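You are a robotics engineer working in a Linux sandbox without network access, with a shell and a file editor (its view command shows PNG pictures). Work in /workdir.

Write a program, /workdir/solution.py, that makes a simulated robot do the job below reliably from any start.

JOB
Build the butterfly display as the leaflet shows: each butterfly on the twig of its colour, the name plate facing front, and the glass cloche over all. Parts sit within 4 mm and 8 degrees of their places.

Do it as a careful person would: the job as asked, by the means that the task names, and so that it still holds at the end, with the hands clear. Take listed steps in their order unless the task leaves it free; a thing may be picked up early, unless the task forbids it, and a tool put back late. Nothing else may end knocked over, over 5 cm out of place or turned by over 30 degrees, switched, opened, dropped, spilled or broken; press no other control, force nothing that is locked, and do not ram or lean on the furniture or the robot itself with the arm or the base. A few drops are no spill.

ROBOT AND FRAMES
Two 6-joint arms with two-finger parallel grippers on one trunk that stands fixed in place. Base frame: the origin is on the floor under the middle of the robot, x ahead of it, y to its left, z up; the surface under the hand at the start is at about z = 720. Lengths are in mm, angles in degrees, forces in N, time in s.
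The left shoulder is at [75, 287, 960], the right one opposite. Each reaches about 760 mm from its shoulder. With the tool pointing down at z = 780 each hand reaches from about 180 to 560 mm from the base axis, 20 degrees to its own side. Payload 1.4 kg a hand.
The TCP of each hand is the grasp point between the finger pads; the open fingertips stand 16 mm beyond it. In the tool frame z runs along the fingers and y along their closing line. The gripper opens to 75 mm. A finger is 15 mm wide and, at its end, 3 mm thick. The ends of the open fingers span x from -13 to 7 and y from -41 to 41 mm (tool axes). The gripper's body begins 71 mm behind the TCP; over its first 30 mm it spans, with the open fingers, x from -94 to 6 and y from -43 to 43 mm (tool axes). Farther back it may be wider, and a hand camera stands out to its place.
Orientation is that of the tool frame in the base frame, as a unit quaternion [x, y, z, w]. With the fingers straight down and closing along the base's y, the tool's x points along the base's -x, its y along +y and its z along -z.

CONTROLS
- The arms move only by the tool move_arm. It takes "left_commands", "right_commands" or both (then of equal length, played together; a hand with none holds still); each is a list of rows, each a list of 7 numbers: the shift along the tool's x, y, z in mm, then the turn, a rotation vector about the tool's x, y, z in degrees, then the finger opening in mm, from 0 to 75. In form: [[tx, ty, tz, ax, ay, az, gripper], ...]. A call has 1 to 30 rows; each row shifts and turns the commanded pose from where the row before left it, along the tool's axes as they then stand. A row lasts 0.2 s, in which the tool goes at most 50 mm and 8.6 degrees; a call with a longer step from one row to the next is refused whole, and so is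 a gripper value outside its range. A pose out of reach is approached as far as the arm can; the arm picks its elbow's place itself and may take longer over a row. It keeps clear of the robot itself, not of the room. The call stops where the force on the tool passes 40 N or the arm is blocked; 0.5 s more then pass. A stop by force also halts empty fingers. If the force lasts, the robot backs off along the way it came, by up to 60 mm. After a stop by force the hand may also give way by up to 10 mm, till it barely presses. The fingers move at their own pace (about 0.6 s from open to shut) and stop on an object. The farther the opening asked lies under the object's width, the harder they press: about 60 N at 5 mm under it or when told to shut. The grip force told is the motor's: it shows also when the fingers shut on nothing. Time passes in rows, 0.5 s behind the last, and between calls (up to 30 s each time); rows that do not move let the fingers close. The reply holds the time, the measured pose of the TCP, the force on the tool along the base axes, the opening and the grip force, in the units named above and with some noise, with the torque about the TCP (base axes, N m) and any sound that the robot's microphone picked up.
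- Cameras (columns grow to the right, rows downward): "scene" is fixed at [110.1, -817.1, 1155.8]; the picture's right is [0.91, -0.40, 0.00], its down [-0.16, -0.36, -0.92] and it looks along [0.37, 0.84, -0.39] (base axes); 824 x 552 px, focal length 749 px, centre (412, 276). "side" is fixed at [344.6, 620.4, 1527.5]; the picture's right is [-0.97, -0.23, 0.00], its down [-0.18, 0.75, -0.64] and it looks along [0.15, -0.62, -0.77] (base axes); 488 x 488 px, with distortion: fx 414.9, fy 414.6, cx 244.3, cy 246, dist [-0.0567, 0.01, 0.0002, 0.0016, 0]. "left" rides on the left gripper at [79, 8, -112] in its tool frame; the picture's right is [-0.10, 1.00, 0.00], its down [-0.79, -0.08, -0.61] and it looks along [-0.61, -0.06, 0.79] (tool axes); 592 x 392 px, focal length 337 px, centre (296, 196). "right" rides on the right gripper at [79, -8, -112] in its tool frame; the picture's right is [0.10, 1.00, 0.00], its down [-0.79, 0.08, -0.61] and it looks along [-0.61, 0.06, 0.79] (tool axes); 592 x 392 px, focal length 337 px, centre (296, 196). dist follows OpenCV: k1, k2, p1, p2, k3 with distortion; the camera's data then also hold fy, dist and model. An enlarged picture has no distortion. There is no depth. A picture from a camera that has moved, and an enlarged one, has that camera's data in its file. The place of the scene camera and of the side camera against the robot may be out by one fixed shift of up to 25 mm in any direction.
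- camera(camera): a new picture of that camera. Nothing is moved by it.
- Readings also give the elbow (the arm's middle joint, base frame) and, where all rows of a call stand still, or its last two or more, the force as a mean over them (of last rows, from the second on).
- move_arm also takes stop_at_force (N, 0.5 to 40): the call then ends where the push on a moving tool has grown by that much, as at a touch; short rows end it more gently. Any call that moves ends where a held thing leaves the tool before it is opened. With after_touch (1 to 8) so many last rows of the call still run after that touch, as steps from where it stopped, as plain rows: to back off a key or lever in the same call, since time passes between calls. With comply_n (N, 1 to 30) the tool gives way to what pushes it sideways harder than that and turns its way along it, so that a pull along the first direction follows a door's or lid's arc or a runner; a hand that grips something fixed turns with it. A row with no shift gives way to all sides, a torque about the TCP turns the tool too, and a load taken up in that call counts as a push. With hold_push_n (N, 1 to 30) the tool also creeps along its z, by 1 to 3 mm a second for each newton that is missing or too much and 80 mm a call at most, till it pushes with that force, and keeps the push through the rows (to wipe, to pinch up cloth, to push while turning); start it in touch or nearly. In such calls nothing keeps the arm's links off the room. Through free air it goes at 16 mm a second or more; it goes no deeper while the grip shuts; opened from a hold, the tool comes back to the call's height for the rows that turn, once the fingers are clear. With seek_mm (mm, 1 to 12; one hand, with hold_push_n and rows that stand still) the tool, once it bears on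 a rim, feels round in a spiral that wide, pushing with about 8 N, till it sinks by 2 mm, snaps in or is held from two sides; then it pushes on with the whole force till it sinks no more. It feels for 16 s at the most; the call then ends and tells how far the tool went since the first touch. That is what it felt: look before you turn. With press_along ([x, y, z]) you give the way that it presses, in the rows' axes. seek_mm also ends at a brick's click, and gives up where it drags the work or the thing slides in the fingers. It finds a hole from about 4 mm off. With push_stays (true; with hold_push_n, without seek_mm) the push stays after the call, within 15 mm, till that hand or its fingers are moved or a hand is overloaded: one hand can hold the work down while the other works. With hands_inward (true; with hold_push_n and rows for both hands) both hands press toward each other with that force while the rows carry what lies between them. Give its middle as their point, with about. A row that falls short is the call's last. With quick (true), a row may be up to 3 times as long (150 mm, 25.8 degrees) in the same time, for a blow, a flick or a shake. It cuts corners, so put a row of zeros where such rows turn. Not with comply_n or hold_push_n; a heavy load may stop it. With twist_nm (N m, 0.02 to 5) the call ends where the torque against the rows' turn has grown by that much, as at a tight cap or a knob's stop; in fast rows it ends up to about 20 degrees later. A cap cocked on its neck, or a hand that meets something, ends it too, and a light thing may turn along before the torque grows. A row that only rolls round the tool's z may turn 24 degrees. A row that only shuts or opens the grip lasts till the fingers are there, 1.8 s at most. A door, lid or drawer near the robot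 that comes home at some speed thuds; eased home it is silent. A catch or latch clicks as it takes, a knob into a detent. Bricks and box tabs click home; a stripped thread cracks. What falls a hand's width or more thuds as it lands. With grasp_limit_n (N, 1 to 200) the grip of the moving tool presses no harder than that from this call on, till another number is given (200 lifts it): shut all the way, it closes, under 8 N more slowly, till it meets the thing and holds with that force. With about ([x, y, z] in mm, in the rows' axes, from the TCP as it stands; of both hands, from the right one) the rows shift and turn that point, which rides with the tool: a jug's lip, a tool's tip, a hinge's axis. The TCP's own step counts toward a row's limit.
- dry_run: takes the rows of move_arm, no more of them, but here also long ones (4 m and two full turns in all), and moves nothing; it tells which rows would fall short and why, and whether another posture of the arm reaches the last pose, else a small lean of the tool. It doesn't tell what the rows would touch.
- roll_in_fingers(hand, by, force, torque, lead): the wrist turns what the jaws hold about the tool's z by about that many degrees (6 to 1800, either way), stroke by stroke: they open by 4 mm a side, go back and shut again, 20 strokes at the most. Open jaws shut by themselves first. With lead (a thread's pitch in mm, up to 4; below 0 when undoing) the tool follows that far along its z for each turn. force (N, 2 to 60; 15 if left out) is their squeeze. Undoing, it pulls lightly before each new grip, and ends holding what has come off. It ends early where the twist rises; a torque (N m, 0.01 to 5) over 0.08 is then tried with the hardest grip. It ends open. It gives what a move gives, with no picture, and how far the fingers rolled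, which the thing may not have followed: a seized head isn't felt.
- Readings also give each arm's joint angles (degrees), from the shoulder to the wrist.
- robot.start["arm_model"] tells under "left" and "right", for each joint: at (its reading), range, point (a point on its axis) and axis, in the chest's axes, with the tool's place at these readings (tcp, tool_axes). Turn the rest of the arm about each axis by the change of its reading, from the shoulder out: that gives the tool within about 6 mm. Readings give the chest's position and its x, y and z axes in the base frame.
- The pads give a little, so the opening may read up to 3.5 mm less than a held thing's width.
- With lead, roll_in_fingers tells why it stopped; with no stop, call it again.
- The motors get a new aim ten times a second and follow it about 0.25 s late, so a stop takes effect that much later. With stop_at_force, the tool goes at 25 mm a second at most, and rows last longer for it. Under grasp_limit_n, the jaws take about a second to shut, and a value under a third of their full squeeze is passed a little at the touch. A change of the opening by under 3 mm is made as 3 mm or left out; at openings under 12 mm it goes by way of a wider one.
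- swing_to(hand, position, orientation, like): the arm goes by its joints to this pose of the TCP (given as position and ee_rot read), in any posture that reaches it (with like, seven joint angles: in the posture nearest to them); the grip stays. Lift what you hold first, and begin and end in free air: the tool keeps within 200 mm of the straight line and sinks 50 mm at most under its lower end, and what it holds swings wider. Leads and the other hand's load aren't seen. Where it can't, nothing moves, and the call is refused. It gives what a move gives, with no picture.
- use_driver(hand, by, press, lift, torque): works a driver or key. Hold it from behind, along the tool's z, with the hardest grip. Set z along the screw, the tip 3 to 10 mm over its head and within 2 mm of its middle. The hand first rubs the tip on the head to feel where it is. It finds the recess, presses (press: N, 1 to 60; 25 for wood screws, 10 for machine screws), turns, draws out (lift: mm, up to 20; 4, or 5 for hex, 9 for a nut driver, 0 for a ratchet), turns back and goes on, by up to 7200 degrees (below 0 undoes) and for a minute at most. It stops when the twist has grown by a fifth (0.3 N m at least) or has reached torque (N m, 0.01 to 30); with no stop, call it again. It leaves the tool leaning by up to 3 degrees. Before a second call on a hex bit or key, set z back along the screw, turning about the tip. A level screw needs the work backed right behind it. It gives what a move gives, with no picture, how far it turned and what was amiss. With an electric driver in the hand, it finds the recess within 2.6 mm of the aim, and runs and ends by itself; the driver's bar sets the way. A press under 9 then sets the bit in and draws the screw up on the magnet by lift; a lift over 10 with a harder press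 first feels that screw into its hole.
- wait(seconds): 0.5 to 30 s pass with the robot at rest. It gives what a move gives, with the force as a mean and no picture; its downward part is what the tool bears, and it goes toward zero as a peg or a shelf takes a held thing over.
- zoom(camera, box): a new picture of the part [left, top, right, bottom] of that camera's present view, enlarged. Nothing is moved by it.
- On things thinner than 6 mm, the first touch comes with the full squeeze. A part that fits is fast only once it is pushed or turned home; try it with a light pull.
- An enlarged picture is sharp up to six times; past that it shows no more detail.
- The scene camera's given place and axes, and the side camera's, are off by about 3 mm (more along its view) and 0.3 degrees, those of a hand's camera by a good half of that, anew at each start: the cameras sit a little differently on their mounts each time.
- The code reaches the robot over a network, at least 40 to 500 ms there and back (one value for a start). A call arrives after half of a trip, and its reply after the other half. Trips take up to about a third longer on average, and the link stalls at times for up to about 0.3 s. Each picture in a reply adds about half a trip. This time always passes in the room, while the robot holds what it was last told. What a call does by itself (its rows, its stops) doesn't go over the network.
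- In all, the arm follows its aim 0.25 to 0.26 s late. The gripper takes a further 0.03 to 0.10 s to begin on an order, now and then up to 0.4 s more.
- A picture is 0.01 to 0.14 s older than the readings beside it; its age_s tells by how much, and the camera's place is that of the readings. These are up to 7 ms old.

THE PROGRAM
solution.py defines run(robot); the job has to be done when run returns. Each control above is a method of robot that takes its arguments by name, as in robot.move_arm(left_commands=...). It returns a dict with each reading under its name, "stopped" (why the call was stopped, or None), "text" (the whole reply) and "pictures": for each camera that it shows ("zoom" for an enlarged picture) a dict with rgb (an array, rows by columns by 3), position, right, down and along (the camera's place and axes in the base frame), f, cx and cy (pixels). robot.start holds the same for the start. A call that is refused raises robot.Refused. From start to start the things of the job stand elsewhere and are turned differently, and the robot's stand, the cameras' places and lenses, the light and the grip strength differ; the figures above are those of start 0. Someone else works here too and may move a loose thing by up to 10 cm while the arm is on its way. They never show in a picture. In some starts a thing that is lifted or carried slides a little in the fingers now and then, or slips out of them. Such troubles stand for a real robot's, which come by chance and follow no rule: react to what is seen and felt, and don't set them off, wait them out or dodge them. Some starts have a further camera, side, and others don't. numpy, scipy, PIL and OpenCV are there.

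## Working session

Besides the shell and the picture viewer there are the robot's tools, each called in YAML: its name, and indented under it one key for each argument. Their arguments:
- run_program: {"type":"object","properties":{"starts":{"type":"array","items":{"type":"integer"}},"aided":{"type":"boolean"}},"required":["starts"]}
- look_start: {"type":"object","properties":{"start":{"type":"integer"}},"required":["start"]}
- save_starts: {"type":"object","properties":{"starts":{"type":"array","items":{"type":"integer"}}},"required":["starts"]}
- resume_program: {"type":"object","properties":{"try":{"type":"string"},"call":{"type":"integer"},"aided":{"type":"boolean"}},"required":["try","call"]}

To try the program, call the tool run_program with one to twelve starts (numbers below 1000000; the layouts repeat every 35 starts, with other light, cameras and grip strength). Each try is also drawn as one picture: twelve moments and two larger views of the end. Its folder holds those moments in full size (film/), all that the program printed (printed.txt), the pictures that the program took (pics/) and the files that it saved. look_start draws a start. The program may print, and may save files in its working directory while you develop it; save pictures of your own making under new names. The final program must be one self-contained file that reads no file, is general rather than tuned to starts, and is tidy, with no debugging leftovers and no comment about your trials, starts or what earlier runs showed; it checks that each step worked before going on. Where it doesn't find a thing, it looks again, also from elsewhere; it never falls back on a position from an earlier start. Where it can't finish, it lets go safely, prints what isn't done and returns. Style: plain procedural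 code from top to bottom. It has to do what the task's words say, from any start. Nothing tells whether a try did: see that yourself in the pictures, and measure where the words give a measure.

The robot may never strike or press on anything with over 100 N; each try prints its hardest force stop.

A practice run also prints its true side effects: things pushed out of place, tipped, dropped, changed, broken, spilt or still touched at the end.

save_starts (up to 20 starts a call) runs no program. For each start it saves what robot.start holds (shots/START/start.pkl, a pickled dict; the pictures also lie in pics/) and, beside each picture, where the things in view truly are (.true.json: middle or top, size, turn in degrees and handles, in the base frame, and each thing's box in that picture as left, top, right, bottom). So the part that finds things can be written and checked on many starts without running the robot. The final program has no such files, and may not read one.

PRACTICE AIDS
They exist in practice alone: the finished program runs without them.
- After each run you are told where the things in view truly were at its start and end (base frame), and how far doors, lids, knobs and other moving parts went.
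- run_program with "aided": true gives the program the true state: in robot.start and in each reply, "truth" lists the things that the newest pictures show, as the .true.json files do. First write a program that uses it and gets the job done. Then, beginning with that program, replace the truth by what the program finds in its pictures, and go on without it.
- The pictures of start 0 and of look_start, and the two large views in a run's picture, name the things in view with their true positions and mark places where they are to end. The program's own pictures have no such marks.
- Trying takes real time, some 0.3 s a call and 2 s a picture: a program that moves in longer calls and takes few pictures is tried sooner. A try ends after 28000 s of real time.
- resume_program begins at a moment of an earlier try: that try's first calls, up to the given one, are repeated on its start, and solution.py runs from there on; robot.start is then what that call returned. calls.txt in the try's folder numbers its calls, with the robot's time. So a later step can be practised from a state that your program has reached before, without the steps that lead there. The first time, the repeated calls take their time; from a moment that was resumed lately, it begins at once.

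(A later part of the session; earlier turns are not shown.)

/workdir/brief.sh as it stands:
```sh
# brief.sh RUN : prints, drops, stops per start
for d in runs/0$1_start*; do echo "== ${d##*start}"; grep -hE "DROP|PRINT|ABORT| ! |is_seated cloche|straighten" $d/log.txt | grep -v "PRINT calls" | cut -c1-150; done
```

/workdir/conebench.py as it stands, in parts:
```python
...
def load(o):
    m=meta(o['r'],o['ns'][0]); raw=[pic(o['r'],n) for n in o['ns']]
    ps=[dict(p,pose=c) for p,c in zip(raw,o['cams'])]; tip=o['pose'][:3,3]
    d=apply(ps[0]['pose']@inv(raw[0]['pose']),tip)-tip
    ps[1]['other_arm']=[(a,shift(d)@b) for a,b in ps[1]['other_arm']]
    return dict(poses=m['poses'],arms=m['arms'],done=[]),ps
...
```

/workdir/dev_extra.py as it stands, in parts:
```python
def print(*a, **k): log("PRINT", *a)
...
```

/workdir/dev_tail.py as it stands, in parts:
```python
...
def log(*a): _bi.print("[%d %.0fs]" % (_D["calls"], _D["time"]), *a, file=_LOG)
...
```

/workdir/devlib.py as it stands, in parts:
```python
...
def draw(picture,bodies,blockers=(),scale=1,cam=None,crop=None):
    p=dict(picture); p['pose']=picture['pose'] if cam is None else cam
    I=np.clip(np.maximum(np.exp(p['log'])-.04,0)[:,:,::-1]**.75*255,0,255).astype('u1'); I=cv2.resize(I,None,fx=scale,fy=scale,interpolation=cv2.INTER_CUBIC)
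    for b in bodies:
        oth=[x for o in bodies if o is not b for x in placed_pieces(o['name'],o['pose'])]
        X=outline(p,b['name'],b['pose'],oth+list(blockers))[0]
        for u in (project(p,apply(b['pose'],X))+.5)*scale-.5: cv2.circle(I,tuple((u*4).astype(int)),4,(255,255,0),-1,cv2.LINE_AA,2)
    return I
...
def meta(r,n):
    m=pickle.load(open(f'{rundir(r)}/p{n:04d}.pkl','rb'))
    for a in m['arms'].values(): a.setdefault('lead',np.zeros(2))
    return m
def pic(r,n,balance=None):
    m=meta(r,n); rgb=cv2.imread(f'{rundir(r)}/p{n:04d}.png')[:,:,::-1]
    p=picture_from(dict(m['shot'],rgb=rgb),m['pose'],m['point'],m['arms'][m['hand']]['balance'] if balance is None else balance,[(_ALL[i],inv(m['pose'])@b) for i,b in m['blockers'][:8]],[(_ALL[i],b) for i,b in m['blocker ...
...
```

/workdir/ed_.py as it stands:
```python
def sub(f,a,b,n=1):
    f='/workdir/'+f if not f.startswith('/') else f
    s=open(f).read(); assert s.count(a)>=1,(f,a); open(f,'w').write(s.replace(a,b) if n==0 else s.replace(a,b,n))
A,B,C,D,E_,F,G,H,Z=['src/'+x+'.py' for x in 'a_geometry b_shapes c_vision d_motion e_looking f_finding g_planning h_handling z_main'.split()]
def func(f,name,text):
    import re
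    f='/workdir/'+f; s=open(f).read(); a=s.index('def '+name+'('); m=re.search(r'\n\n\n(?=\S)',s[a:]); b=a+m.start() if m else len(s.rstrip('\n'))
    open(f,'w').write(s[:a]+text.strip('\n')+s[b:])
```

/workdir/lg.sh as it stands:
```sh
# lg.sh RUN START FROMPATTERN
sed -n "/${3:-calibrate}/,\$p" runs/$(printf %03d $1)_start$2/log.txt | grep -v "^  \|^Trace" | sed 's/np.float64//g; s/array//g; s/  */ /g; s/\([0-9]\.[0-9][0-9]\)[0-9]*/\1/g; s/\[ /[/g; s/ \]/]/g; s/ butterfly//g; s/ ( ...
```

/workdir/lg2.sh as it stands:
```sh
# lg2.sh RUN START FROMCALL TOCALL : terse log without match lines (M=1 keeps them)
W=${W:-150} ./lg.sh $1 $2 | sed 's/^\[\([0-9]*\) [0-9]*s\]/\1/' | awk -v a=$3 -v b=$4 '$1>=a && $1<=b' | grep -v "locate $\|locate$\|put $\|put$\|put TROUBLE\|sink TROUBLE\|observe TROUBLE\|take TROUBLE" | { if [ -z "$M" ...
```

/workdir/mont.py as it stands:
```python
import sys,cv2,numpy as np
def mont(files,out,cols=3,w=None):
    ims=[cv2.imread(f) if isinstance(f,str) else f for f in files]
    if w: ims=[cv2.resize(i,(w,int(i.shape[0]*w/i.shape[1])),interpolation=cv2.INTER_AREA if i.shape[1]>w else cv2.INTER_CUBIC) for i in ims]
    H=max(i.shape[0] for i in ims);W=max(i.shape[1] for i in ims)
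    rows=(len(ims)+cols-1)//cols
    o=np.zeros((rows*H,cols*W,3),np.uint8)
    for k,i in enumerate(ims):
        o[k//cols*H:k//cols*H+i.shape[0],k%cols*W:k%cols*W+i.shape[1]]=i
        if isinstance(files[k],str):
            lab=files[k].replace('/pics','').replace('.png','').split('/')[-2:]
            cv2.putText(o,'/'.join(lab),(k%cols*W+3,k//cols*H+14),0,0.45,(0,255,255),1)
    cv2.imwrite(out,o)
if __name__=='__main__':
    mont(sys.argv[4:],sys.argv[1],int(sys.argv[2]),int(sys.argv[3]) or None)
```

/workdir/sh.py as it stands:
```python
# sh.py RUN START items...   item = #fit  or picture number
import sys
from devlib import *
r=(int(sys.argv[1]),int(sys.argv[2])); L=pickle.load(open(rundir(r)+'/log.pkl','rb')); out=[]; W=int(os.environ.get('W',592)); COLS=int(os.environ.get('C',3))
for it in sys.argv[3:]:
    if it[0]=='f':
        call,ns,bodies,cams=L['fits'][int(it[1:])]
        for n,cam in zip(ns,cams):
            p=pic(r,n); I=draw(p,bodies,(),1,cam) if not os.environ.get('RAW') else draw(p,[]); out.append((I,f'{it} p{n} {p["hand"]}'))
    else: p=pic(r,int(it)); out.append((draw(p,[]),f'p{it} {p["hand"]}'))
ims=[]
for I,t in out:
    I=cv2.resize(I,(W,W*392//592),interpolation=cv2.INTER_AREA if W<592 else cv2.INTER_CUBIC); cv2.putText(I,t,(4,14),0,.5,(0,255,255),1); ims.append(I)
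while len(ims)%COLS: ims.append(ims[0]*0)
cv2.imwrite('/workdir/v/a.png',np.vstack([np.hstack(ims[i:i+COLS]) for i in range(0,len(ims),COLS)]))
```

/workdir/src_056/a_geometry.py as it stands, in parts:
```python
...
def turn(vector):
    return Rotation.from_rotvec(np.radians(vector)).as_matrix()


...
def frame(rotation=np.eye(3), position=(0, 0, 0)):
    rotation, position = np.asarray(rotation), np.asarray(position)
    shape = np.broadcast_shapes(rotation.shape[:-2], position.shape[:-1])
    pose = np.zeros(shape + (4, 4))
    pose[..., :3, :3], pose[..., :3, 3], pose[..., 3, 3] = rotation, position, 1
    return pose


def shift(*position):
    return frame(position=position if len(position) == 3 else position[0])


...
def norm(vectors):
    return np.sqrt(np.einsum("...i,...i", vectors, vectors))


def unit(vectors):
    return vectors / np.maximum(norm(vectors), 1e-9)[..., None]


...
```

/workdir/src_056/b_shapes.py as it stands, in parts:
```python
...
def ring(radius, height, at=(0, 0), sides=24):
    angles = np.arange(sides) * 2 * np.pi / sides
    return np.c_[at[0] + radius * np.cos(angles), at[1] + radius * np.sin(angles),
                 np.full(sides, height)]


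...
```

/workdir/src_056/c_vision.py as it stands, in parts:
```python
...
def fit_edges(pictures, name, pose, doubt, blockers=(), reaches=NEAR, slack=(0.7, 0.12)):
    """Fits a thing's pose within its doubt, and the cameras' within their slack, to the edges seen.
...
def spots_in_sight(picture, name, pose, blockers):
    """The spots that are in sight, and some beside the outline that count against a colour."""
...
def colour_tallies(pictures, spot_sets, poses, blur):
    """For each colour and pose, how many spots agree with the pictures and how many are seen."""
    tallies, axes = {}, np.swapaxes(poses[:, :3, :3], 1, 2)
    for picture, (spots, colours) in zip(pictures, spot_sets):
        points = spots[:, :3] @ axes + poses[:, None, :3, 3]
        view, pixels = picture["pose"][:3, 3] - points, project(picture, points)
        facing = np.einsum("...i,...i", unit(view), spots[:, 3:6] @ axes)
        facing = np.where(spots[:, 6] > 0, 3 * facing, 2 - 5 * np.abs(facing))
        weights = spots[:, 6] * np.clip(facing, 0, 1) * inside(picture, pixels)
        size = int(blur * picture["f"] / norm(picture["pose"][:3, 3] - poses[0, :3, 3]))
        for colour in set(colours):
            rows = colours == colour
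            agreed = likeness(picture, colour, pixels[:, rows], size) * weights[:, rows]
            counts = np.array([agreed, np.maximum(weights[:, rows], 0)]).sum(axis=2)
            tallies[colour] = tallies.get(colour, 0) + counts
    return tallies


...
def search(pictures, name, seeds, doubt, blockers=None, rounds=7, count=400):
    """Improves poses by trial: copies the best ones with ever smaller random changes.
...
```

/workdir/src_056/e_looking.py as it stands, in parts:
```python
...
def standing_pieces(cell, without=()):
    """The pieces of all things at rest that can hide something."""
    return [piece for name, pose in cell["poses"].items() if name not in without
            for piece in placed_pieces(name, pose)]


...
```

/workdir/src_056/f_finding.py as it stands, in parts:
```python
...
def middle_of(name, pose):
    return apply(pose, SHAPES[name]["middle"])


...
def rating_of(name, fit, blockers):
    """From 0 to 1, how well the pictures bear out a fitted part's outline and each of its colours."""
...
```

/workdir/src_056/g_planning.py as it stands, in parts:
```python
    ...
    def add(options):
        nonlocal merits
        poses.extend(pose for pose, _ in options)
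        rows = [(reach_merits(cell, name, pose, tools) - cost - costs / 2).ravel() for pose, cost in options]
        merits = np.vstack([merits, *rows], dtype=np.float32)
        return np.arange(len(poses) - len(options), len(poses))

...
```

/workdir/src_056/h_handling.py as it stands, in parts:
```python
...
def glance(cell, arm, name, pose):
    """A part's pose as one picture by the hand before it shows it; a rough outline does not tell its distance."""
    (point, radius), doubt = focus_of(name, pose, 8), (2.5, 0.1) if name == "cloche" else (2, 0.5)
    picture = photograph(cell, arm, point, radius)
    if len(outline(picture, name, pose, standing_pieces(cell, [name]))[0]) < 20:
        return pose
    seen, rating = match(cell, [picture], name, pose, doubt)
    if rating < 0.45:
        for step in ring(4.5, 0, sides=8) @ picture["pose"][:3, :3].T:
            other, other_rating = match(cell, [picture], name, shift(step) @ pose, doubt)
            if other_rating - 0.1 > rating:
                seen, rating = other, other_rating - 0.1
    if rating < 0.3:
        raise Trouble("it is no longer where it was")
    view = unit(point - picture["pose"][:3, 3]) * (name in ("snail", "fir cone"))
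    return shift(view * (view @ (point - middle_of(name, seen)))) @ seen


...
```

```bash
cd /workdir && export OMP_NUM_THREADS=1; ./brief.sh 57 | grep -v "cloche False" | cut -c1-170
```

```text
== 421
[338 484s] PRINT lower branch: it does not go in; trying again
[959 1316s] is_seated cloche True [ 1.2 -2.   0.3  0.   0.  -0. ] (0.0s)
[961 1323s] PRINT The display is complete.
== 425
[794 1318s] PRINT red butterfly: the fingers did not shut on it
[818 1361s] straighten  (43.8s)
[836 1391s] PRINT red butterfly: the fingers did not shut on it
[861 1436s] straighten  (56.4s)
[887 1482s] straighten  (53.4s)
[928 1566s] straighten  (54.2s)
[938 1580s] PRINT white butterfly: no grip reaches both the part and its seat
[946 1598s] PRINT white butterfly: no grip reaches both the part and its seat
[970 1645s] straighten  (14.2s)
[1011 1729s] straighten  (30.8s)
[1126 1930s] is_seated cloche True [ 1.1 -0.5 -0.1  0.   0.  -0. ] (0.0s)
[1128 1937s] PRINT The display is complete.
== 434
[891 1299s] PRINT cloche: it does not go in; trying again
[927 1347s] is_seated cloche True [-0.5 -1.3  0.7  0.  -0.  -0. ] (0.0s)
[929 1353s] PRINT The display is complete.
== 435
[154 300s] PRINT fir cone: the base is not seen where it was; trying again
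[429 718s] PRINT blue butterfly: it does not go in; trying again
[508 837s] PRINT white butterfly: a pose is out of the right arm's reach; trying again
[607 968s] straighten TROUBLE a pose is out of the right arm's reach
[607 968s] PRINT green butterfly: a pose is out of the right arm's reach
[629 1003s] straighten  (23.1s)
[669 1061s] PRINT orange butterfly: it does not go in; trying again
[775 1231s] PRINT pink butterfly: a pose is out of the right arm's reach; trying again
[1092 1694s] is_seated cloche True [ 0.7  0.6  0.6 -0.   0.  -0. ] (0.0s)
[1094 1701s] PRINT The display is complete.
== 438
[342 484s] PRINT lower branch: it does not sit in the fingers as expected; trying again
[483 667s] PRINT white butterfly: it does not go in; trying again
[780 1053s] PRINT yellow butterfly: it does not go in; trying again
[868 1165s] straighten  (32.1s)
[923 1236s] PRINT red butterfly: a pose is out of the right arm's reach
[1070 1450s] is_seated cloche True [ 0.6 -1.3  0.5  0.   0.  -0. ] (0.0s)
[1072 1456s] PRINT The display is complete.
== 444
[858 1271s] is_seated cloche True [-0.1 -0.6  0.1  0.   0.   0. ] (0.0s)
[860 1278s] PRINT The display is complete.
```

```bash
cd /workdir && export OMP_NUM_THREADS=1 && M=1 W=150 ./lg2.sh 57 425 745 1020 | grep -v "branch s0\|base s0" | cut -c1-135 | head -120
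```

```text
745 take width 10.5
752 fit_held #240 s0.77 d[-0.4 -1.6 0.6 0.2 0.4 0.]
752 observe off [-3.2 -1.1 25.8 -0.2 0.2 0.5] drift [-0.3 1.9 -0.7]
756 fit_held #242 s0.75 d[0.3 -0.6 0.6 -1.1 -1. 0.1]
756 observe off [0.9 0.3 17.1 -1.4 -0.5 0.7] drift [-0.3 1.8 -0.3]
760 fit_held #244 s0.71 d[-0.5 0.4 -0.5 0.1 0.5 0.]
760 observe off [0.3 -0.5 6.4 0.3 -0.3 -0.5] drift [0. 0.7 -1.]
763 fit_held #246 s0.71 d[0.3 -0.6 0. -1.2 -0.9 0.]
763 observe off [1.2 -0.6 -0.1 -0.8 -1.8 -1.6] drift [-0.3 0.5 -0.5]
766 fit_held #248 s0.70 d[0.6 -1.2 0.1 -1.3 -1.3 0.]
766 observe off [1. -0.3 0.1 -1.3 -2. -1.6] drift [-0. 0.8 -0.2]
769 fit_held #250 s0.71 d[0.2 -0.5 -0.3 -0. 0.1 -0.]
769 observe off [0. -0.3 -0.8 0. -0.6 -1.2] drift [0.6 0.1 -0.1]
769 sink [-1.6 1.1 0.2]
774 match #252 [773, 774] red [-23.6 -30.3 75.5 1.4 1. 4.9] d[-0.5 0.3 0.4 1.2 1.2 3.3] r0.75 s0.74
774 is_seated red False [-0.7 0.2 0. 1.6 0.7 3.3]
774 ===== red
779 match #254 [777, 779] red [-23.3 -29.4 75.1 2.1 0.8 5.2] d[0.3 0.8 -0.4 0.7 -0.2 0.3] r0.77 s0.74
779 is_seated red False [-0.3 0.9 -0.5 2.5 0.5 3.6]
779 plan red merit -10 right [0 -1 20] y-90 p-20
782 match #255 [782] red [-22.5 -30.7 75.5 2.1 0.7 5.2] d[0.8 -1.2 0.4 -0.1 -0.1 -0.] r0.41 s0.77
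782 match #256 [782] red [-21.2 -25.5 75.6 2.4 1. 5.1] d[-2.3 3.1 0.4 0.2 0.2 -0.1] r0.34 s0.72
782 match #257 [782] red [-22.5 -30.9 75.7 2.1 1.4 5.1] d[-2.8 0.9 -0.4 -0.1 0.6 -0.1] r0.41 s0.74
782 match #258 [782] red [-32.9 -36. 78. 2.1 1.2 4.8] d[-10.4 -2.3 1.7 -0.1 0.5 -0.4] r0.48 s0.48
782 match #259 [782] red [-32.9 -35.8 78.2 2.2 1. 5.4] d[-7. -2.8 2.3 0. 0.2 0.2] r0.47 s0.45
782 match #260 [782] red [-27.4 -31.2 76.3 2.3 -0. 5.] d[0.3 -0.9 1.3 0.2 -0.8 -0.2] r0.33 s0.21
782 match #261 [782] red [-27.5 -30.7 76.1 2.3 -0. 5.5] d[-0.4 -3.7 1.9 0.2 -0.8 0.3] r0.30 s0.20
782 match #262 [782] red [-21.5 -25.4 72.9 2.2 0.8 5.1] d[2.6 -0.3 -1. 0. -0. -0.2] r0.34 s0.66
782 match #263 [782] red [-20.8 -25.9 74.4 2.2 0.6 5.] d[-0.1 -0. 0. 0.1 -0.2 -0.3] r0.34 s0.67
784 match #264 [784] red [-22.2 -31. 75.4 2. 0.8 5.1] d[0.3 -0.4 -0.1 -0.1 0.1 -0.1] r0.42 s0.69
784 match #265 [784] red [-21.1 -37.6 76.8 2.3 1.1 5.1] d[-3. -7.8 1.2 0.3 0.4 -0.1] r0.32 s0.59
784 match #266 [784] red [-21.8 -37.2 78.4 2.5 1.4 5.1] d[-3. -4.2 1.9 0.4 0.7 -0.1] r0.33 s0.60
784 match #267 [784] red [-21. -35.2 76.8 2.1 0.5 5.2] d[0.7 -0.3 0. 0. -0.2 -0.] r0.33 s0.58
784 match #268 [784] red [-33.3 -34.3 75.5 2.3 1.6 5.] d[-8.3 -0. -0.8 0.2 0.8 -0.2] r0.55 s0.48
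784 match #269 [784] red [-33.2 -34. 74.4 1.8 1.8 5.3] d[-6.3 -2.6 -1. -0.3 1. 0.2] r0.54 s0.46
784 match #270 [784] red [-33.2 -34.4 73.8 1.8 1.3 5.4] d[-7. -6.1 -0.8 -0.3 0.5 0.2] r0.55 s0.49
784 match #271 [784] red [-22.2 -25.1 74.6 2.1 0.6 5.6] d[1.1 1.3 0.2 0. -0.1 0.4] r0.37 s0.62
784 match #272 [784] red [-21.6 -23.6 74.7 2. 1. 4.7] d[-1.7 3.4 -0. -0.1 0.3 -0.5] r0.32 s0.57
784 is_seated red False [-10.5 -3.7 -0.2 2.6 1.2 3.4]
794 PRINT red: the fingers did not shut on it
794 ===== red
798 match #274 [796, 798] red [-26.9 -25.4 75.8 -1.6 -3.3 7.3] d[6.5 8.9 0.2 -3.6 -5. 2.3] r0.81 s0.77
798 is_seated red False [0.5 0.2 -0.1 -1. -4.2 15.3]
798 plan red merit -16 right [0 0 18] y79 p45
800 match #275 [800] red [-27.7 -23.9 74.6 -1.6 -3.1 7.] d[-0.8 1.5 -1.2 0.1 0.2 -0.3] r0.72 s0.77
803 match #276 [803] red [-27.5 -22.4 74.1 -1.6 -3. 6.6] d[0.2 1.4 -0.5 -0. 0. -0.4] r0.68 s0.77
803 is_seated red False [-0.5 3. -1.8 -1. -4. 14.6]
809 take width 10.5
818 straighten
820 match #280 [819, 820] red [-23.9 -28. 74.4 -0.9 4. -9.9] d[3.5 -2.5 -1.5 -0.2 3.2 -1.8] r0.72 s0.70
820 is_seated red False [0.1 1.6 -1. -0.9 3.9 -9.6]
820 ===== red
824 match #282 [822, 824] red [-23.6 -28.8 75.1 1. 3.4 -8.2] d[0.3 -0.8 0.7 1.9 -0.7 1.6] r0.80 s0.78
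824 is_seated red False [0.2 0.5 -0.7 1.6 3. -7.9]
824 plan red merit -14 right [0 -1 20] y-79 p-20
827 match #283 [827] red [-23.4 -30.8 75. 1.3 4.6 -8.3] d[0.3 -2. -0.1 0.3 1.2 -0.1] r0.48 s0.62
830 match #284 [830] red [-30.2 -33. 77.4 1.3 3.9 -8.7] d[-6.9 -2.3 2.4 -0.1 -0.7 -0.3] r0.49 s0.52
830 is_seated red False [-6.3 -3.8 1.5 1.9 3.5 -8.3]
836 PRINT red: the fingers did not shut on it
836 ===== red
840 match #286 [838, 840] red [-28.4 -24.2 75.6 0. -0.3 2.4] d[1.8 8.8 -1.8 -1.2 -4.3 11.] r0.80 s0.77
840 is_seated red False [0.2 -0.3 -0.4 0.7 -1.1 13.2]
840 plan red merit -18 right [0 -1 20] y-79 p-25
842 match #287 [842] red [-28.1 -25. 76.3 -0. -0.4 2.3] d[0.4 -0.7 0.7 -0.1 -0. -0.] r0.67 s0.69
845 match #288 [845] red [-28.2 -25. 74.5 0.1 -0.4 2.3] d[-0.2 -0. -1.8 0.1 -0. -0.] r0.63 s0.68
845 is_seated red False [0.6 -1. -1.5 0.7 -1.2 13.1]
852 take width 10.5
861 straighten
863 match #292 [862, 863] red [-27.4 -24.7 76.2 -1.3 -1.4 -41.3] d[1.2 -0.8 0.2 -1.1 -2.3 -30.5] r0.42 s0.44
863 is_seated red False [-2.9 5.2 1.6 -2.1 -0.6 -41.2]
863 ===== red
867 match #294 [865, 867] red [-23.6 -29.8 75.2 -0.1 3.3 -29.] d[3.8 -5.1 -1. 2.6 4.1 12.2] r0.68 s0.59
867 is_seated red False [0.2 -0.2 -0.3 0.1 3. -28.8]
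867 plan red merit -23 right [0 0 17] y79 p40
869 match #295 [869] red [-23.1 -29.2 74.6 -0. 3.5 -29.2] d[0.5 0.5 -0.6 0.2 0.2 -0.2] r0.67 s0.66
871 match #296 [871] red [-22.7 -28. 74. 0.1 3.9 -28.9] d[0.4 1.3 -0.6 0.3 0.3 0.3] r0.64 s0.66
871 is_seated red False [1.2 1.6 -1.5 0.4 3.6 -28.8]
875 take width 10.5
887 straighten
889 match #300 [888, 889] red [-23.3 -28.9 75.3 1.2 -0. 4.4] d[0.5 0.7 -0.3 1.4 -0.4 4.6] r0.69 s0.69
889 is_seated red True [-0.3 1.6 -0.2 1.3 -0.3 2.7]
899 follow_base [0. 0. 0. 0. 0. 0.] fit [-0.9 0.3 -0. 0. -0. 0.1] s0.88
899 match #302 [892, 894, 897, 899] fir cone [-32.1 -45.8 -9.6 -1.4 -5.9 -93.] d[-0.5 -1.1 0.2 -2.1 1. -0.5] r0.84 s0.88
899 is_seated fir cone True [1.9 -2.8 -0.9 -1.4 -5.9 -93.]
899 match #304 [892, 894, 897, 899] snail [-33.9 -0.1 -7.6 -1.2 -0.1 -30.] d[0.1 0.1 0.4 0.1 -0. -0.4] r0.84 s0.92
899 is_seated snail True [0.1 -0.1 1.1 -1.2 -0.1 -30.]
899 match #306 [892, 894, 897, 899] toadstool [-35. 42.4 -9. -3. -2.3 -150.3] d[-0.6 -0.8 -0. -1.7 1.6 -0.] r0.84 s0.85
899 is_seated toadstool True [-1. -0.6 -0.3 -3. -2.3 -150.3]
899 match #308 [892, 894, 897, 899] name plate [-60.5 0.6 -8.8 0. 2.9 -0.2] d[-0. 0.2 0.5 -0. 0.2 -0.1] r0.50 s0.88
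899 is_seated name plate True [-1. 0.6 0.2 0. 2.9 -0.2]
899 match #310 [892, 894, 897, 899] blue [5.9 51.1 21.6 -4.1 0.5 -6.] d[0.4 -0.4 -0.1 -1. 2.7 -9.8] r0.65 s0.68
899 is_seated blue False [0.9 -0.9 0. -4.2 -0.1 -5.2]
899 match #312 [892, 894, 897, 899] white [45.3 24. 21.6 -2.8 -2.8 -6.3] d[-0. -0.4 -0.1 -3.8 -5.9 -9.8] r0.53 s0.88
899 is_seated white False [0.2 -0.7 -0. -3.1 -2.8 -5.5]
899 match #314 [892, 894, 897, 899] green [45. -26.1 21.1 1.9 2.4 -2.8] d[0.2 -0.3 -0.3 -0.3 -0.1 -2.4] r0.63 s0.69
899 is_seated green True [0.4 -0.1 -0. 2. 1.8 -1.8]
899 match #316 [892, 894, 897, 899] orange [3.8 -51.5 21.7 2.7 -3.1 1.3] d[0.7 -0.1 -0.3 -0.8 -2.6 -2.2] r0.59 s0.70
899 is_seated orange True [0.4 0.5 0.1 2.8 -3.5 2.2]
899 match #318 [892, 894, 897, 899] pink [24.5 35. 75. 3.4 0.9 0.5] d[-0.5 0.3 -0.8 7. 1.9 1.9] r0.68 s0.77
899 is_seated pink True [-0.1 0.1 0.1 3.8 0.6 -1.2]
899 match #320 [892, 894, 897, 899] yellow [-22.6 29.2 75.2 1.3 2.4 -14.] d[0.6 0.1 0.2 4.2 4.7 -18.6] r0.74 s0.71
899 is_seated yellow False [0.6 -0. -0. 1.8 2.2 -15.7]
899 match #322 [892, 894, 897, 899] purple [4.9 0.5 94.5 -2.6 1.4 1.] d[-0.4 0.1 -1. -4.4 -0.7 -0.5] r0.74 s0.77
899 is_seated purple True [0.4 0.1 -0.4 -2.2 1.2 -0.8]
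899 match #324 [892, 894, 897, 899] teal [26.4 -32.9 75. 0.3 3. -2.8] d[-1. 0.1 -0.4 0.4 1.9 -3.9] r0.68 s0.72
899 is_seated teal True [-0.3 0.1 -0.5 0.8 2.7 -4.6]
899 match #326 [892, 894, 897, 899] red [-21.6 -30. 75.2 0.3 0.3 3.7] d[0.2 -1.3 -0.3 -0.6 0.3 -0.7] r0.75 s0.73
899 is_seated red True [-0.2 0.3 -0.5 0.7 0. 2.]
899 review
899 ===== yellow
904 match #328 [902, 904] yellow [-23. 28.6 75.5 0.9 2.9 -15.3] d[-0.4 -0.6 0.4 -0.4 0.6 -1.3] r0.79 s0.75
904 is_seated yellow False [0.2 -0.3 0. 0.9 2.5 -17.2]
904 plan yellow merit -24 left [0 2 19] y-79 p55
907 match #329 [907] yellow [-26.8 27.6 75. 1. 2.9 -15.] d[-3.8 -1. -0.5 0.1 -0. 0.2] r0.71 s0.77
912 match #330 [912] yellow [-26.6 28.3 73.8 1. 2.6 -14.8] d[0.3 0.8 -1.2 -0. -0.2 0.2] r0.66 s0.77
912 is_seated yellow False [-3.3 -0.4 -1.8 1. 2.3 -16.7]
919 take width 10.5
928 straighten
930 match #333 [929, 930] yellow [-22.4 27.5 75.2 -1.3 -2.5 0.9] d[0.9 -1.3 -0.3 -1.4 -2.9 -1.] r0.69 s0.75
930 is_seated yellow True [0.5 -1.3 -0.6 -1.7 -3.2 -0.8]
```

```bash
cd /workdir && export OMP_NUM_THREADS=1 && W=520 C=3 python3 sh.py 57 425 f255 f264 f268 f283 f284 f288; cat gl.py | head -40
```

```text
import glob,re,numpy as np,collections
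n=0
for d in sorted(glob.glob('runs/04[0-35789]_*')):
    try: L=open(d+'/log.txt').read().splitlines()
    except: continue
    g=collections.defaultdict(list)
    for l in L:
        m=re.search(r'match #(\d+) \[(\d+)\] ([a-z ]+) \[([^\]]*)\] d\[([^\]]*)\] r([\d.]+) s([\d.]+)',l)
        if m: g[(m.group(2),m.group(3))].append((np.array(m.group(4).split(),float)[:3],np.array(m.group(5).split(),float)[:3],float(m.group(6)),float(m.group(7))))
    for k,v in g.items():
        n+=1
        if len(v)==9:
            b=max(v,key=lambda x:x[2])
            if np.linalg.norm(b[0]-v[0][0])>2 or b[2]<.3: print(d[5:8],d[14:],k,'first r%.2f s%.2f |d|%.1f  best r%.2f s%.2f apart %.1f'%(v[0][2],v[0][3],np.linalg.norm(v[0][1]),b[2],b[3],np.linalg.norm(b[0]-v[0][0])))
print(n)
```

View /workdir/v/a.png

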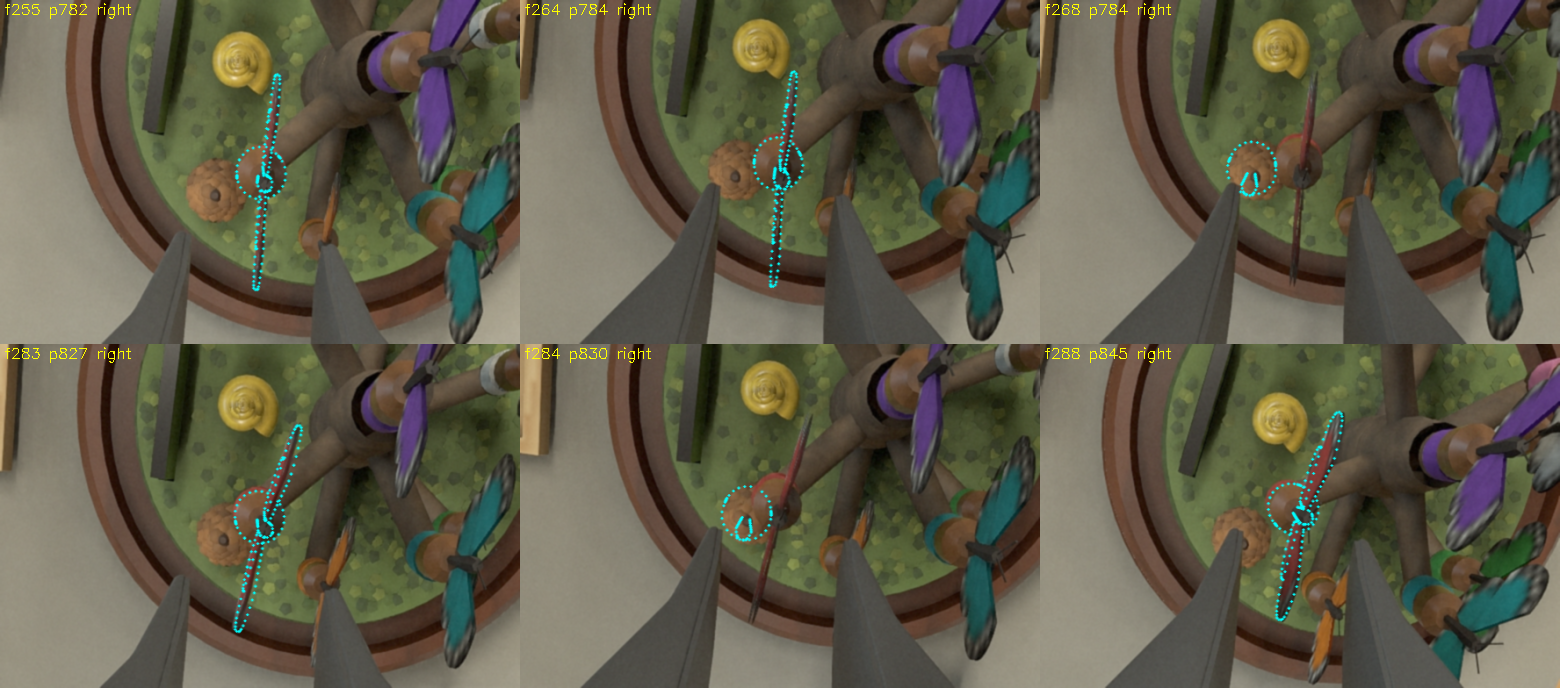

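```bash
cd /workdir && export OMP_NUM_THREADS=1 && cat > glbench.py <<'EOF'
# re-run every logged glance offline
import sys,re
from devlib import *
import devlib
from multiprocessing import Pool
J=[]
for k in (45,48,49,50,56,57):
  for d in sorted(glob.glob(f'runs/{k:03d}_start*')):
    r=(k,int(d.split('start')[1])); seen=set(); L=None
    for l in open(d+'/log.txt'):
        m=re.search(r'match #(\d+) \[(\d+)\] ([a-z ]+) \[([^\]]*)\] d\[([^\]]*)\] r([\d.]+) s([\d.]+)',l)
        if m and m[2] not in seen and m[3]!='cloche':
            seen.add(m[2]); L=L or pickle.load(open(d+'/log.pkl','rb'))
            pose=L['fits'][int(m[1])][2][0]['pose']; dd=np.array(m[5].split(),float)
            J.append((r,int(m[2]),m[3],frame(turn(dd[3:]).T@pose[:3,:3],pose[:3,3]-dd[:3])))
_m=devlib.match
def work(j):
    r,n,name,start=j; m=meta(r,n); p=pic(r,n); devlib.photograph=lambda *a:p; rs=[]
    devlib.RANDOM=np.random.default_rng(n)
    def mm(*a,**k):
        x=_m(*a,**k); rs.append(x[1]); return x
    devlib.match=mm
    try: seen=devlib.glance(dict(poses=m['poses'],arms=m['arms']),None,name,start)
    except Trouble: seen=None
    return (*j,seen,rs)
if __name__=='__main__':
    with Pool(2) as P: R=P.map(work,J,8)
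    pickle.dump(R,open(f'gb_{sys.argv[1]}.pkl','wb')); print(len(R))
EOF
time SRC=src_056 python3 glbench.py old
python3 - <<'EOF'
from ed_ import *
sub(C,'facing = np.where(spots[:, 6] > 0, 3 * facing, 2','facing = np.where(spots[:, 6] > 0, 4 * facing - 0.5, 2')
sub(H,'''            if other_rating - 0.1 > rating:
                seen, rating = other, other_rating - 0.1
''','''            other_rating -= 0.018 * norm(middle_of(name, other) - middle_of(name, pose))
            if other_rating > rating:
                seen, rating = other, other_rating
''')
EOF
python3 glbench.py new; cat > glcmp.py <<'EOF'
import sys
from devlib import *
A_,B_=(pickle.load(open(f'gb_{t}.pkl','rb')) for t in sys.argv[1:3])
for t in (A_,B_): print('first rating: butterflies',np.percentile([a[5][0] for a in t if a[5] and 'butt' in a[2]],[1,5,20,50]),'others',np.percentile([a[5][0] for a in t if a[5] and 'butt' not in a[2]],[1,5,20,50]))
for a,b in zip(A_,B_):
    d=[None if x[4] is None else (middle_of(a[2],x[4])-middle_of(a[2],a[3])).round(1) for x in (a,b)]
    if d[0] is None and d[1] is None: continue
    if d[0] is None or d[1] is None or norm(d[0]-d[1])>2 or norm(d[1])>6.5: print(a[0],a[1],a[2],d[0],d[1],'%.2f %.2f'%(a[5][0],b[5][0]),len(a[5]),len(b[5]))
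EOF
python3 glcmp.py old new
```

```text
1154
1154
first rating: butterflies [0.41 0.44 0.5  0.62] others [0.45 0.58 0.68 0.78]
first rating: butterflies [0.36 0.44 0.5  0.55] others [0.45 0.59 0.69 0.78]
(45, 280) 220 name plate [ 0.2 -0.9 -2.1] [ 0.1 -0.3  0.5] 0.64 0.63 1 1
(48, 296) 220 name plate [-0.7 -0.  -3.2] [-0.3 -1.3 -0.9] 0.65 0.64 1 1
(48, 301) 538 pink butterfly [-1.8  2.3 -0.9] [-1.3  0.6  0.2] 0.56 0.56 1 1
(49, 303) 237 name plate [-0.2  1.1  1. ] [-0.4 -0.4 -1.4] 0.64 0.65 1 1
(49, 326) 370 blue butterfly [ 0.3 -0.1 -0.9] [ 0.7 -1.1 -2.9] 0.52 0.53 1 1
(49, 326) 408 white butterfly None [-3.3  0.6 -1.2] 0.23 0.15 9 9
(50, 353) 217 name plate [ 0.9 -0.6  0.5] [-3.9 -0.3  0.7] 0.53 0.53 1 1
(50, 357) 357 toadstool [1.7 7.2 2.5] [1.7 7.1 2.6] 0.69 0.69 1 1
(50, 363) 237 name plate [-1.3 -1.9 -0.5] [-1.6  0.5  0.2] 0.60 0.60 1 1
(50, 363) 239 name plate [-0.3 -0.6 -0.9] [-0.6  1.2 -2.4] 0.61 0.62 1 1
(56, 287) 239 name plate [-0.4 -1.3 -3.2] [-0.  -1.4 -0.8] 0.61 0.59 1 1
(57, 425) 784 red butterfly [-10.1  -3.3   1.1] [-10.   -3.    0.4] 0.50 0.53 1 1
(57, 425) 830 red butterfly [-0.4  0.4  0. ] [-7.3 -2.7 -0.5] 0.45 0.53 1 1
(57, 425) 957 blue butterfly [-4.4  5.2 -0.6] [-4.4  5.1 -1.5] 0.68 0.70 1 1
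(57, 438) 404 blue butterfly [-6.6  1.8  0.6] [-6.5  2.4  0.2] 0.73 0.56 1 1
(57, 438) 878 teal butterfly [-7.1 -0.3  0. ] [-7.2 -0.   1.4] 0.22 0.18 9 9
real	1m23.394s
user	2m42.048s
sys	0m0.471s
```

```bash
cd /workdir && export OMP_NUM_THREADS=1 && cat > t2.py <<'EOF'
from devlib import *
G=pickle.load(open('gb_old.pkl','rb')); tiles=[]
for key in (((57,425),784),((57,425),830),((57,438),878),((49,326),408),((57,438),404),((57,425),957)):
    r,n,name,start,seen,rs=[g for g in G if g[:2]==key][0]; m=meta(r,n); p=pic(r,n); bl=standing_pieces(dict(poses=m['poses']),[name])
    for s in (start,seen):
        if s is None: s=shift(-3.3,.6,-1.2)@start
        f=fit_edges([p],name,s,(2,.5),bl,slack=(.9,.15)); ss=[spots_in_sight(q,name,f['pose'],bl) for q in f['pictures']]
        print(key,(f['pose']-start)[:3,3].round(1),f['found'],f['sought'],{str(c):v.ravel().round(1).tolist() for c,v in colour_tallies(f['pictures'],ss,f['pose'][None],.5).items()},'%.2f'%rating_of(name,f,bl))
        tiles.append(cv2.resize(draw(f['pictures'][0],[dict(name=name,pose=f['pose'])]),(400,265),interpolation=cv2.INTER_AREA))
cv2.imwrite('v/a.png',np.vstack([np.hstack(tiles[i:i+4]) for i in range(0,12,4)]))
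EOF
SRC=src_056 python3 t2.py
```

```text
((57, 425), 784) [ 0.3 -0.4 -0. ] [116.] [154.] {'black': [-11.5, 1.7], 'brown': [2.3, 21.5], 'red': [3.5, 14.5]} 0.42
((57, 425), 784) [-10.7  -3.6   0.9] [36.] [62.] {'black': [-4.2, 2.0], 'brown': [15.2, 20.1], 'red': [0.0, 0.0]} 0.57
((57, 425), 830) [-0.4  0.4  0. ] [103.] [157.] {'black': [-9.8, 2.0], 'brown': [2.1, 19.9], 'red': [10.4, 19.7]} 0.45
((57, 425), 830) [-0.4  0.5  0.4] [105.] [156.] {'black': [-8.3, 2.0], 'brown': [-0.1, 19.9], 'red': [9.1, 18.0]} 0.40
((57, 438), 878) [-0.5  1.3  0.2] [23.] [99.] {'black': [-12.9, 0.7], 'teal': [0.0, 8.6], 'brown': [-2.0, 21.1]} 0.14
((57, 438), 878) [-6.8 -0.1  0.2] [56.] [56.] {'black': [-15.3, 1.1], 'teal': [0.0, 0.3], 'brown': [17.9, 21.8]} 0.56
((49, 326), 408) [-0.1  0.6  0.2] [24.] [154.] {'black': [-11.4, 1.1], 'white': [0.0, 11.1], 'brown': [-7.2, 21.2]} 0.11
((49, 326), 408) [-3.3  0.1 -1.1] [49.] [50.] {'black': [-14.1, 1.2], 'white': [0.2, 5.2], 'brown': [4.0, 20.9]} 0.37
((57, 438), 404) [-0.1  0.1  0.2] [57.] [149.] {'black': [-4.4, 9.6], 'blue': [0.0, 35.6], 'brown': [3.7, 34.5]} 0.16
((57, 438), 404) [-6.5  2.2  0.4] [117.] [134.] {'black': [-3.7, 8.5], 'blue': [12.4, 21.6], 'brown': [27.1, 34.9]} 0.73
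((57, 425), 957) [ 0.5  1.4 -0.1] [50.] [143.] {'black': [-26.0, 2.5], 'blue': [0.0, 11.6], 'brown': [-3.8, 22.9]} 0.21
((57, 425), 957) [-4.2  5.1 -0.9] [58.] [60.] {'black': [-5.6, 2.4], 'blue': [0.0, 1.4], 'brown': [13.2, 21.6]} 0.67
```

View /workdir/v/a.png

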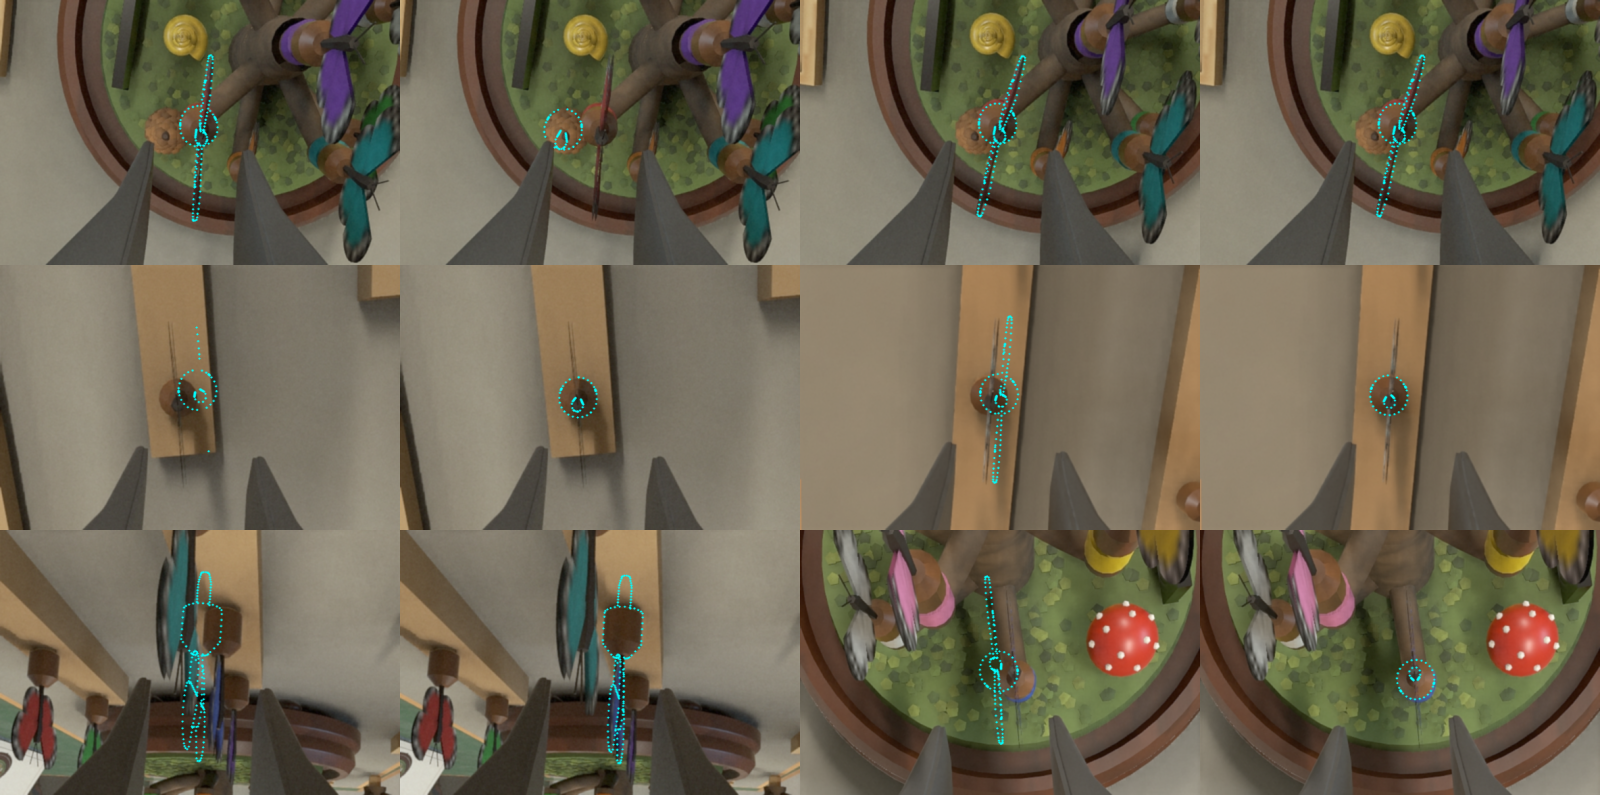

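```bash
cd /workdir && export OMP_NUM_THREADS=1 && cp src_056/* src/ && cat > t3.py <<'EOF'
from devlib import *
from multiprocessing import Pool
G=pickle.load(open('gb_old.pkl','rb'))
def work(g):
    r,n,name,start,seen,rs=g
    if not rs: return None
    m=meta(r,n); p=pic(r,n); bl=standing_pieces(dict(poses=m['poses']),[name]); out=[]
    v=unit(middle_of(name,start)-p['pose'][:3,3]); rng=np.random.default_rng(n)
    for k in range(3):
        s=start if k==0 else shift(unit(np.cross(v,rng.normal(size=3)))*rng.uniform(3,8))@start
        f=fit_edges([p],name,s,(2,.5),bl,slack=(.9,.15))
        d=99 if seen is None else norm(np.cross(middle_of(name,f['pose'])-middle_of(name,seen),v))
        out.append((r,n,name,k,f['support'],d,rating_of(name,f,bl)))
    return out
with Pool(2) as P: R=[x for o in P.map(work,G,8) if o for x in o]
for kind in ('butt','branch','plate','cone','snail','toad'):
    Q=[x for x in R if kind in x[2]]; good=np.array([x[4] for x in Q if x[5]<1.2]); bad=np.array([x[4] for x in Q if x[5]>2.5])
    print(kind,'good',len(good),np.percentile(good,[1,5,20,50]),'bad',len(bad),np.percentile(bad,[50,90,97,99,100]))
print([(x[0],x[1],x[3],round(x[4],2),round(x[5],1),round(x[6],2)) for x in R if 'butt' in x[2] and x[5]>2.5 and x[4]>.55][:20])
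EOF
python3 t3.py | sed 's/np.float64//g'
```

```text
butt good 729 [0.61 0.65 0.74 0.82] bad 1213 [0.37 0.61 0.69 0.72 0.84]
branch good 164 [0.65 0.72 0.79 0.85] bad 274 [0.24 0.37 0.44 0.5  0.53]
plate good 74 [0.34 0.45 0.59 0.77] bad 140 [0.43 0.73 0.77 0.79 0.8 ]
cone good 145 [0.52 0.62 0.78 0.87] bad 119 [0.14 0.28 0.37 0.42 0.48]
snail good 85 [0.59 0.68 0.74 0.79] bad 133 [0.26 0.4  0.44 0.5  0.54]
toad good 115 [0.56 0.6  0.68 0.74] bad 123 [0.15 0.24 0.28 0.29 0.29]
[((45, 280), 315, 2, (0.68), (6.5), (0.46)), ((45, 280), 356, 1, (0.62), (4.2), (0.28)), ((45, 280), 395, 1, (0.68), (4.9), (0.31)), ((45, 280), 395, 2, (0.56), (4.6), (0.25)), ((45, 280), 611, 2, (0.61), (3.2), (0.6)), ((45, 283), 378, 1, (0.65), (3.7), (0.45)), ((45, 283), 654, 2, (0.62), (4.5), (0.27)), ((45, 283), 693, 1, (0.6), (4.8), (0.25)), ((45, 283), 737, 2, (0.58), (3.8), (0.59)), ((45, 284), 307, 2, (0.66), (4.9), (0.41)), ((45, 284), 309, 1, (0.6), (4.6), (0.39)), ((45, 284), 309, 2, (0.64), (2.9), (0.45)), ((45, 284), 348, 2, (0.58), (5.6), (0.3)), ((45, 284), 600, 2, (0.57), (3.3), (0.52)), ((45, 284), 641, 2, (0.55), (7.1), (0.34)), ((45, 284), 717, 1, (0.58), (6.2), (0.46)), ((45, 285), 312, 2, (0.58), (6.6), (0.22)), ((45, 285), 350, 1, (0.63), (5.7), (0.45)), ((45, 285), 394, 2, (0.68), (2.6), (0.64)), ((45, 285), 535, 1, (0.61), (4.6), (0.59))]
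```

```bash
cd /workdir && export OMP_NUM_THREADS=1 && cat > t4.py <<'EOF'
from devlib import *
import devlib
from multiprocessing import Pool
G=[g for g in pickle.load(open('gb_old.pkl','rb')) if g[5] and g[4] is not None and 'butt' in g[2]]
G=[g for g in G if g[3][2,3]>10]*6+[g for g in G if g[3][2,3]<=10][::4]
def work(i):
    r,n,name,start,seen,rs=G[i]
    if (r,n)==((57,425),784): seen=start
    m=meta(r,n); p=pic(r,n); bl=standing_pieces(dict(poses=m['poses']),[name]); out=[]
    v=unit(middle_of(name,start)-p['pose'][:3,3]); rng=np.random.default_rng(i); devlib.RANDOM=rng
    s0=shift(unit(np.cross(v,rng.normal(size=3)))*min(rng.exponential(2.5),8))@seen
    for st in np.r_[[(0,0,0)],ring(4.5,0,sides=8)@p['pose'][:3,:3].T]:
        s=shift(st)@s0
        for q in (s,search([p],name,[s],(2,.5),bl)[0]):
            f=fit_edges([p],name,q,(2,.5),bl,slack=(.9,.15))
            out.append((rating_of(name,f,bl),f['support'],f['found'][0],norm(middle_of(name,f['pose'])-middle_of(name,s0)),norm(np.cross(middle_of(name,f['pose'])-middle_of(name,seen),v))))
    return r,n,name,np.array(out)
with Pool(2) as P: R=P.map(work,range(len(G)),8)
pickle.dump(R,open('t4.pkl','wb')); print(len(R))
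EOF
time python3 t4.py; cat > t5.py <<'EOF'
import pickle,numpy as np,collections
R=pickle.load(open('t4.pkl','rb'))
def ev(tag,f):
    e=np.array([f(a)[4] for r,n,name,a in R]); c=collections.Counter((x[0][1],x[1]) for x,d in zip(R,e) if d>3.5)
    print(tag,'>2: %d >3.5: %d'%((e>2).sum(),(e>3.5).sum()),dict(c))
def old(a):
    i=a[:2,0].argmax()
    if a[i,0]<.45:
        j=2+a[2:,0].argmax()
        if a[j,0]-.1>a[i,0]: i=j
    return a[i]
ev('old',old)
for k in (0,.5,1,2):
  for w in (0,.02,.04):
    ev(f'all k{k} w{w}',lambda a:a[(a[:,0]*a[:,1]**k*np.exp(-w*a[:,3])).argmax()])
EOF
python3 t5.py
```

```text
375
old >2: 20 >3.5: 20 {(286, 593): 4, (425, 782): 3, (425, 784): 5, (425, 830): 6, (425, 827): 1, (398, 722): 1}
all k0 w0 >2: 27 >3.5: 26 {(286, 593): 5, (425, 782): 5, (425, 784): 5, (425, 830): 6, (286, 590): 5}
all k0 w0.02 >2: 13 >3.5: 11 {(425, 830): 5, (425, 784): 4, (286, 593): 1, (425, 782): 1}
all k0 w0.04 >2: 5 >3.5: 3 {(286, 593): 1, (425, 784): 1, (385, 377): 1}
all k0.5 w0 >2: 20 >3.5: 20 {(286, 593): 5, (425, 830): 6, (286, 590): 5, (425, 784): 3, (425, 782): 1}
all k0.5 w0.02 >2: 3 >3.5: 3 {(425, 830): 1, (286, 593): 1, (425, 784): 1}
all k0.5 w0.04 >2: 2 >3.5: 1 {(286, 593): 1}
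all k1 w0 >2: 11 >3.5: 11 {(286, 593): 4, (286, 590): 4, (425, 830): 2, (425, 784): 1}
all k1 w0.02 >2: 1 >3.5: 1 {(286, 593): 1}
all k1 w0.04 >2: 0 >3.5: 0 {}
all k2 w0 >2: 5 >3.5: 4 {(286, 593): 3, (286, 590): 1}
all k2 w0.02 >2: 1 >3.5: 0 {}
all k2 w0.04 >2: 0 >3.5: 0 {}
real	2m44.343s
user	5m23.003s
sys	0m0.302s
```

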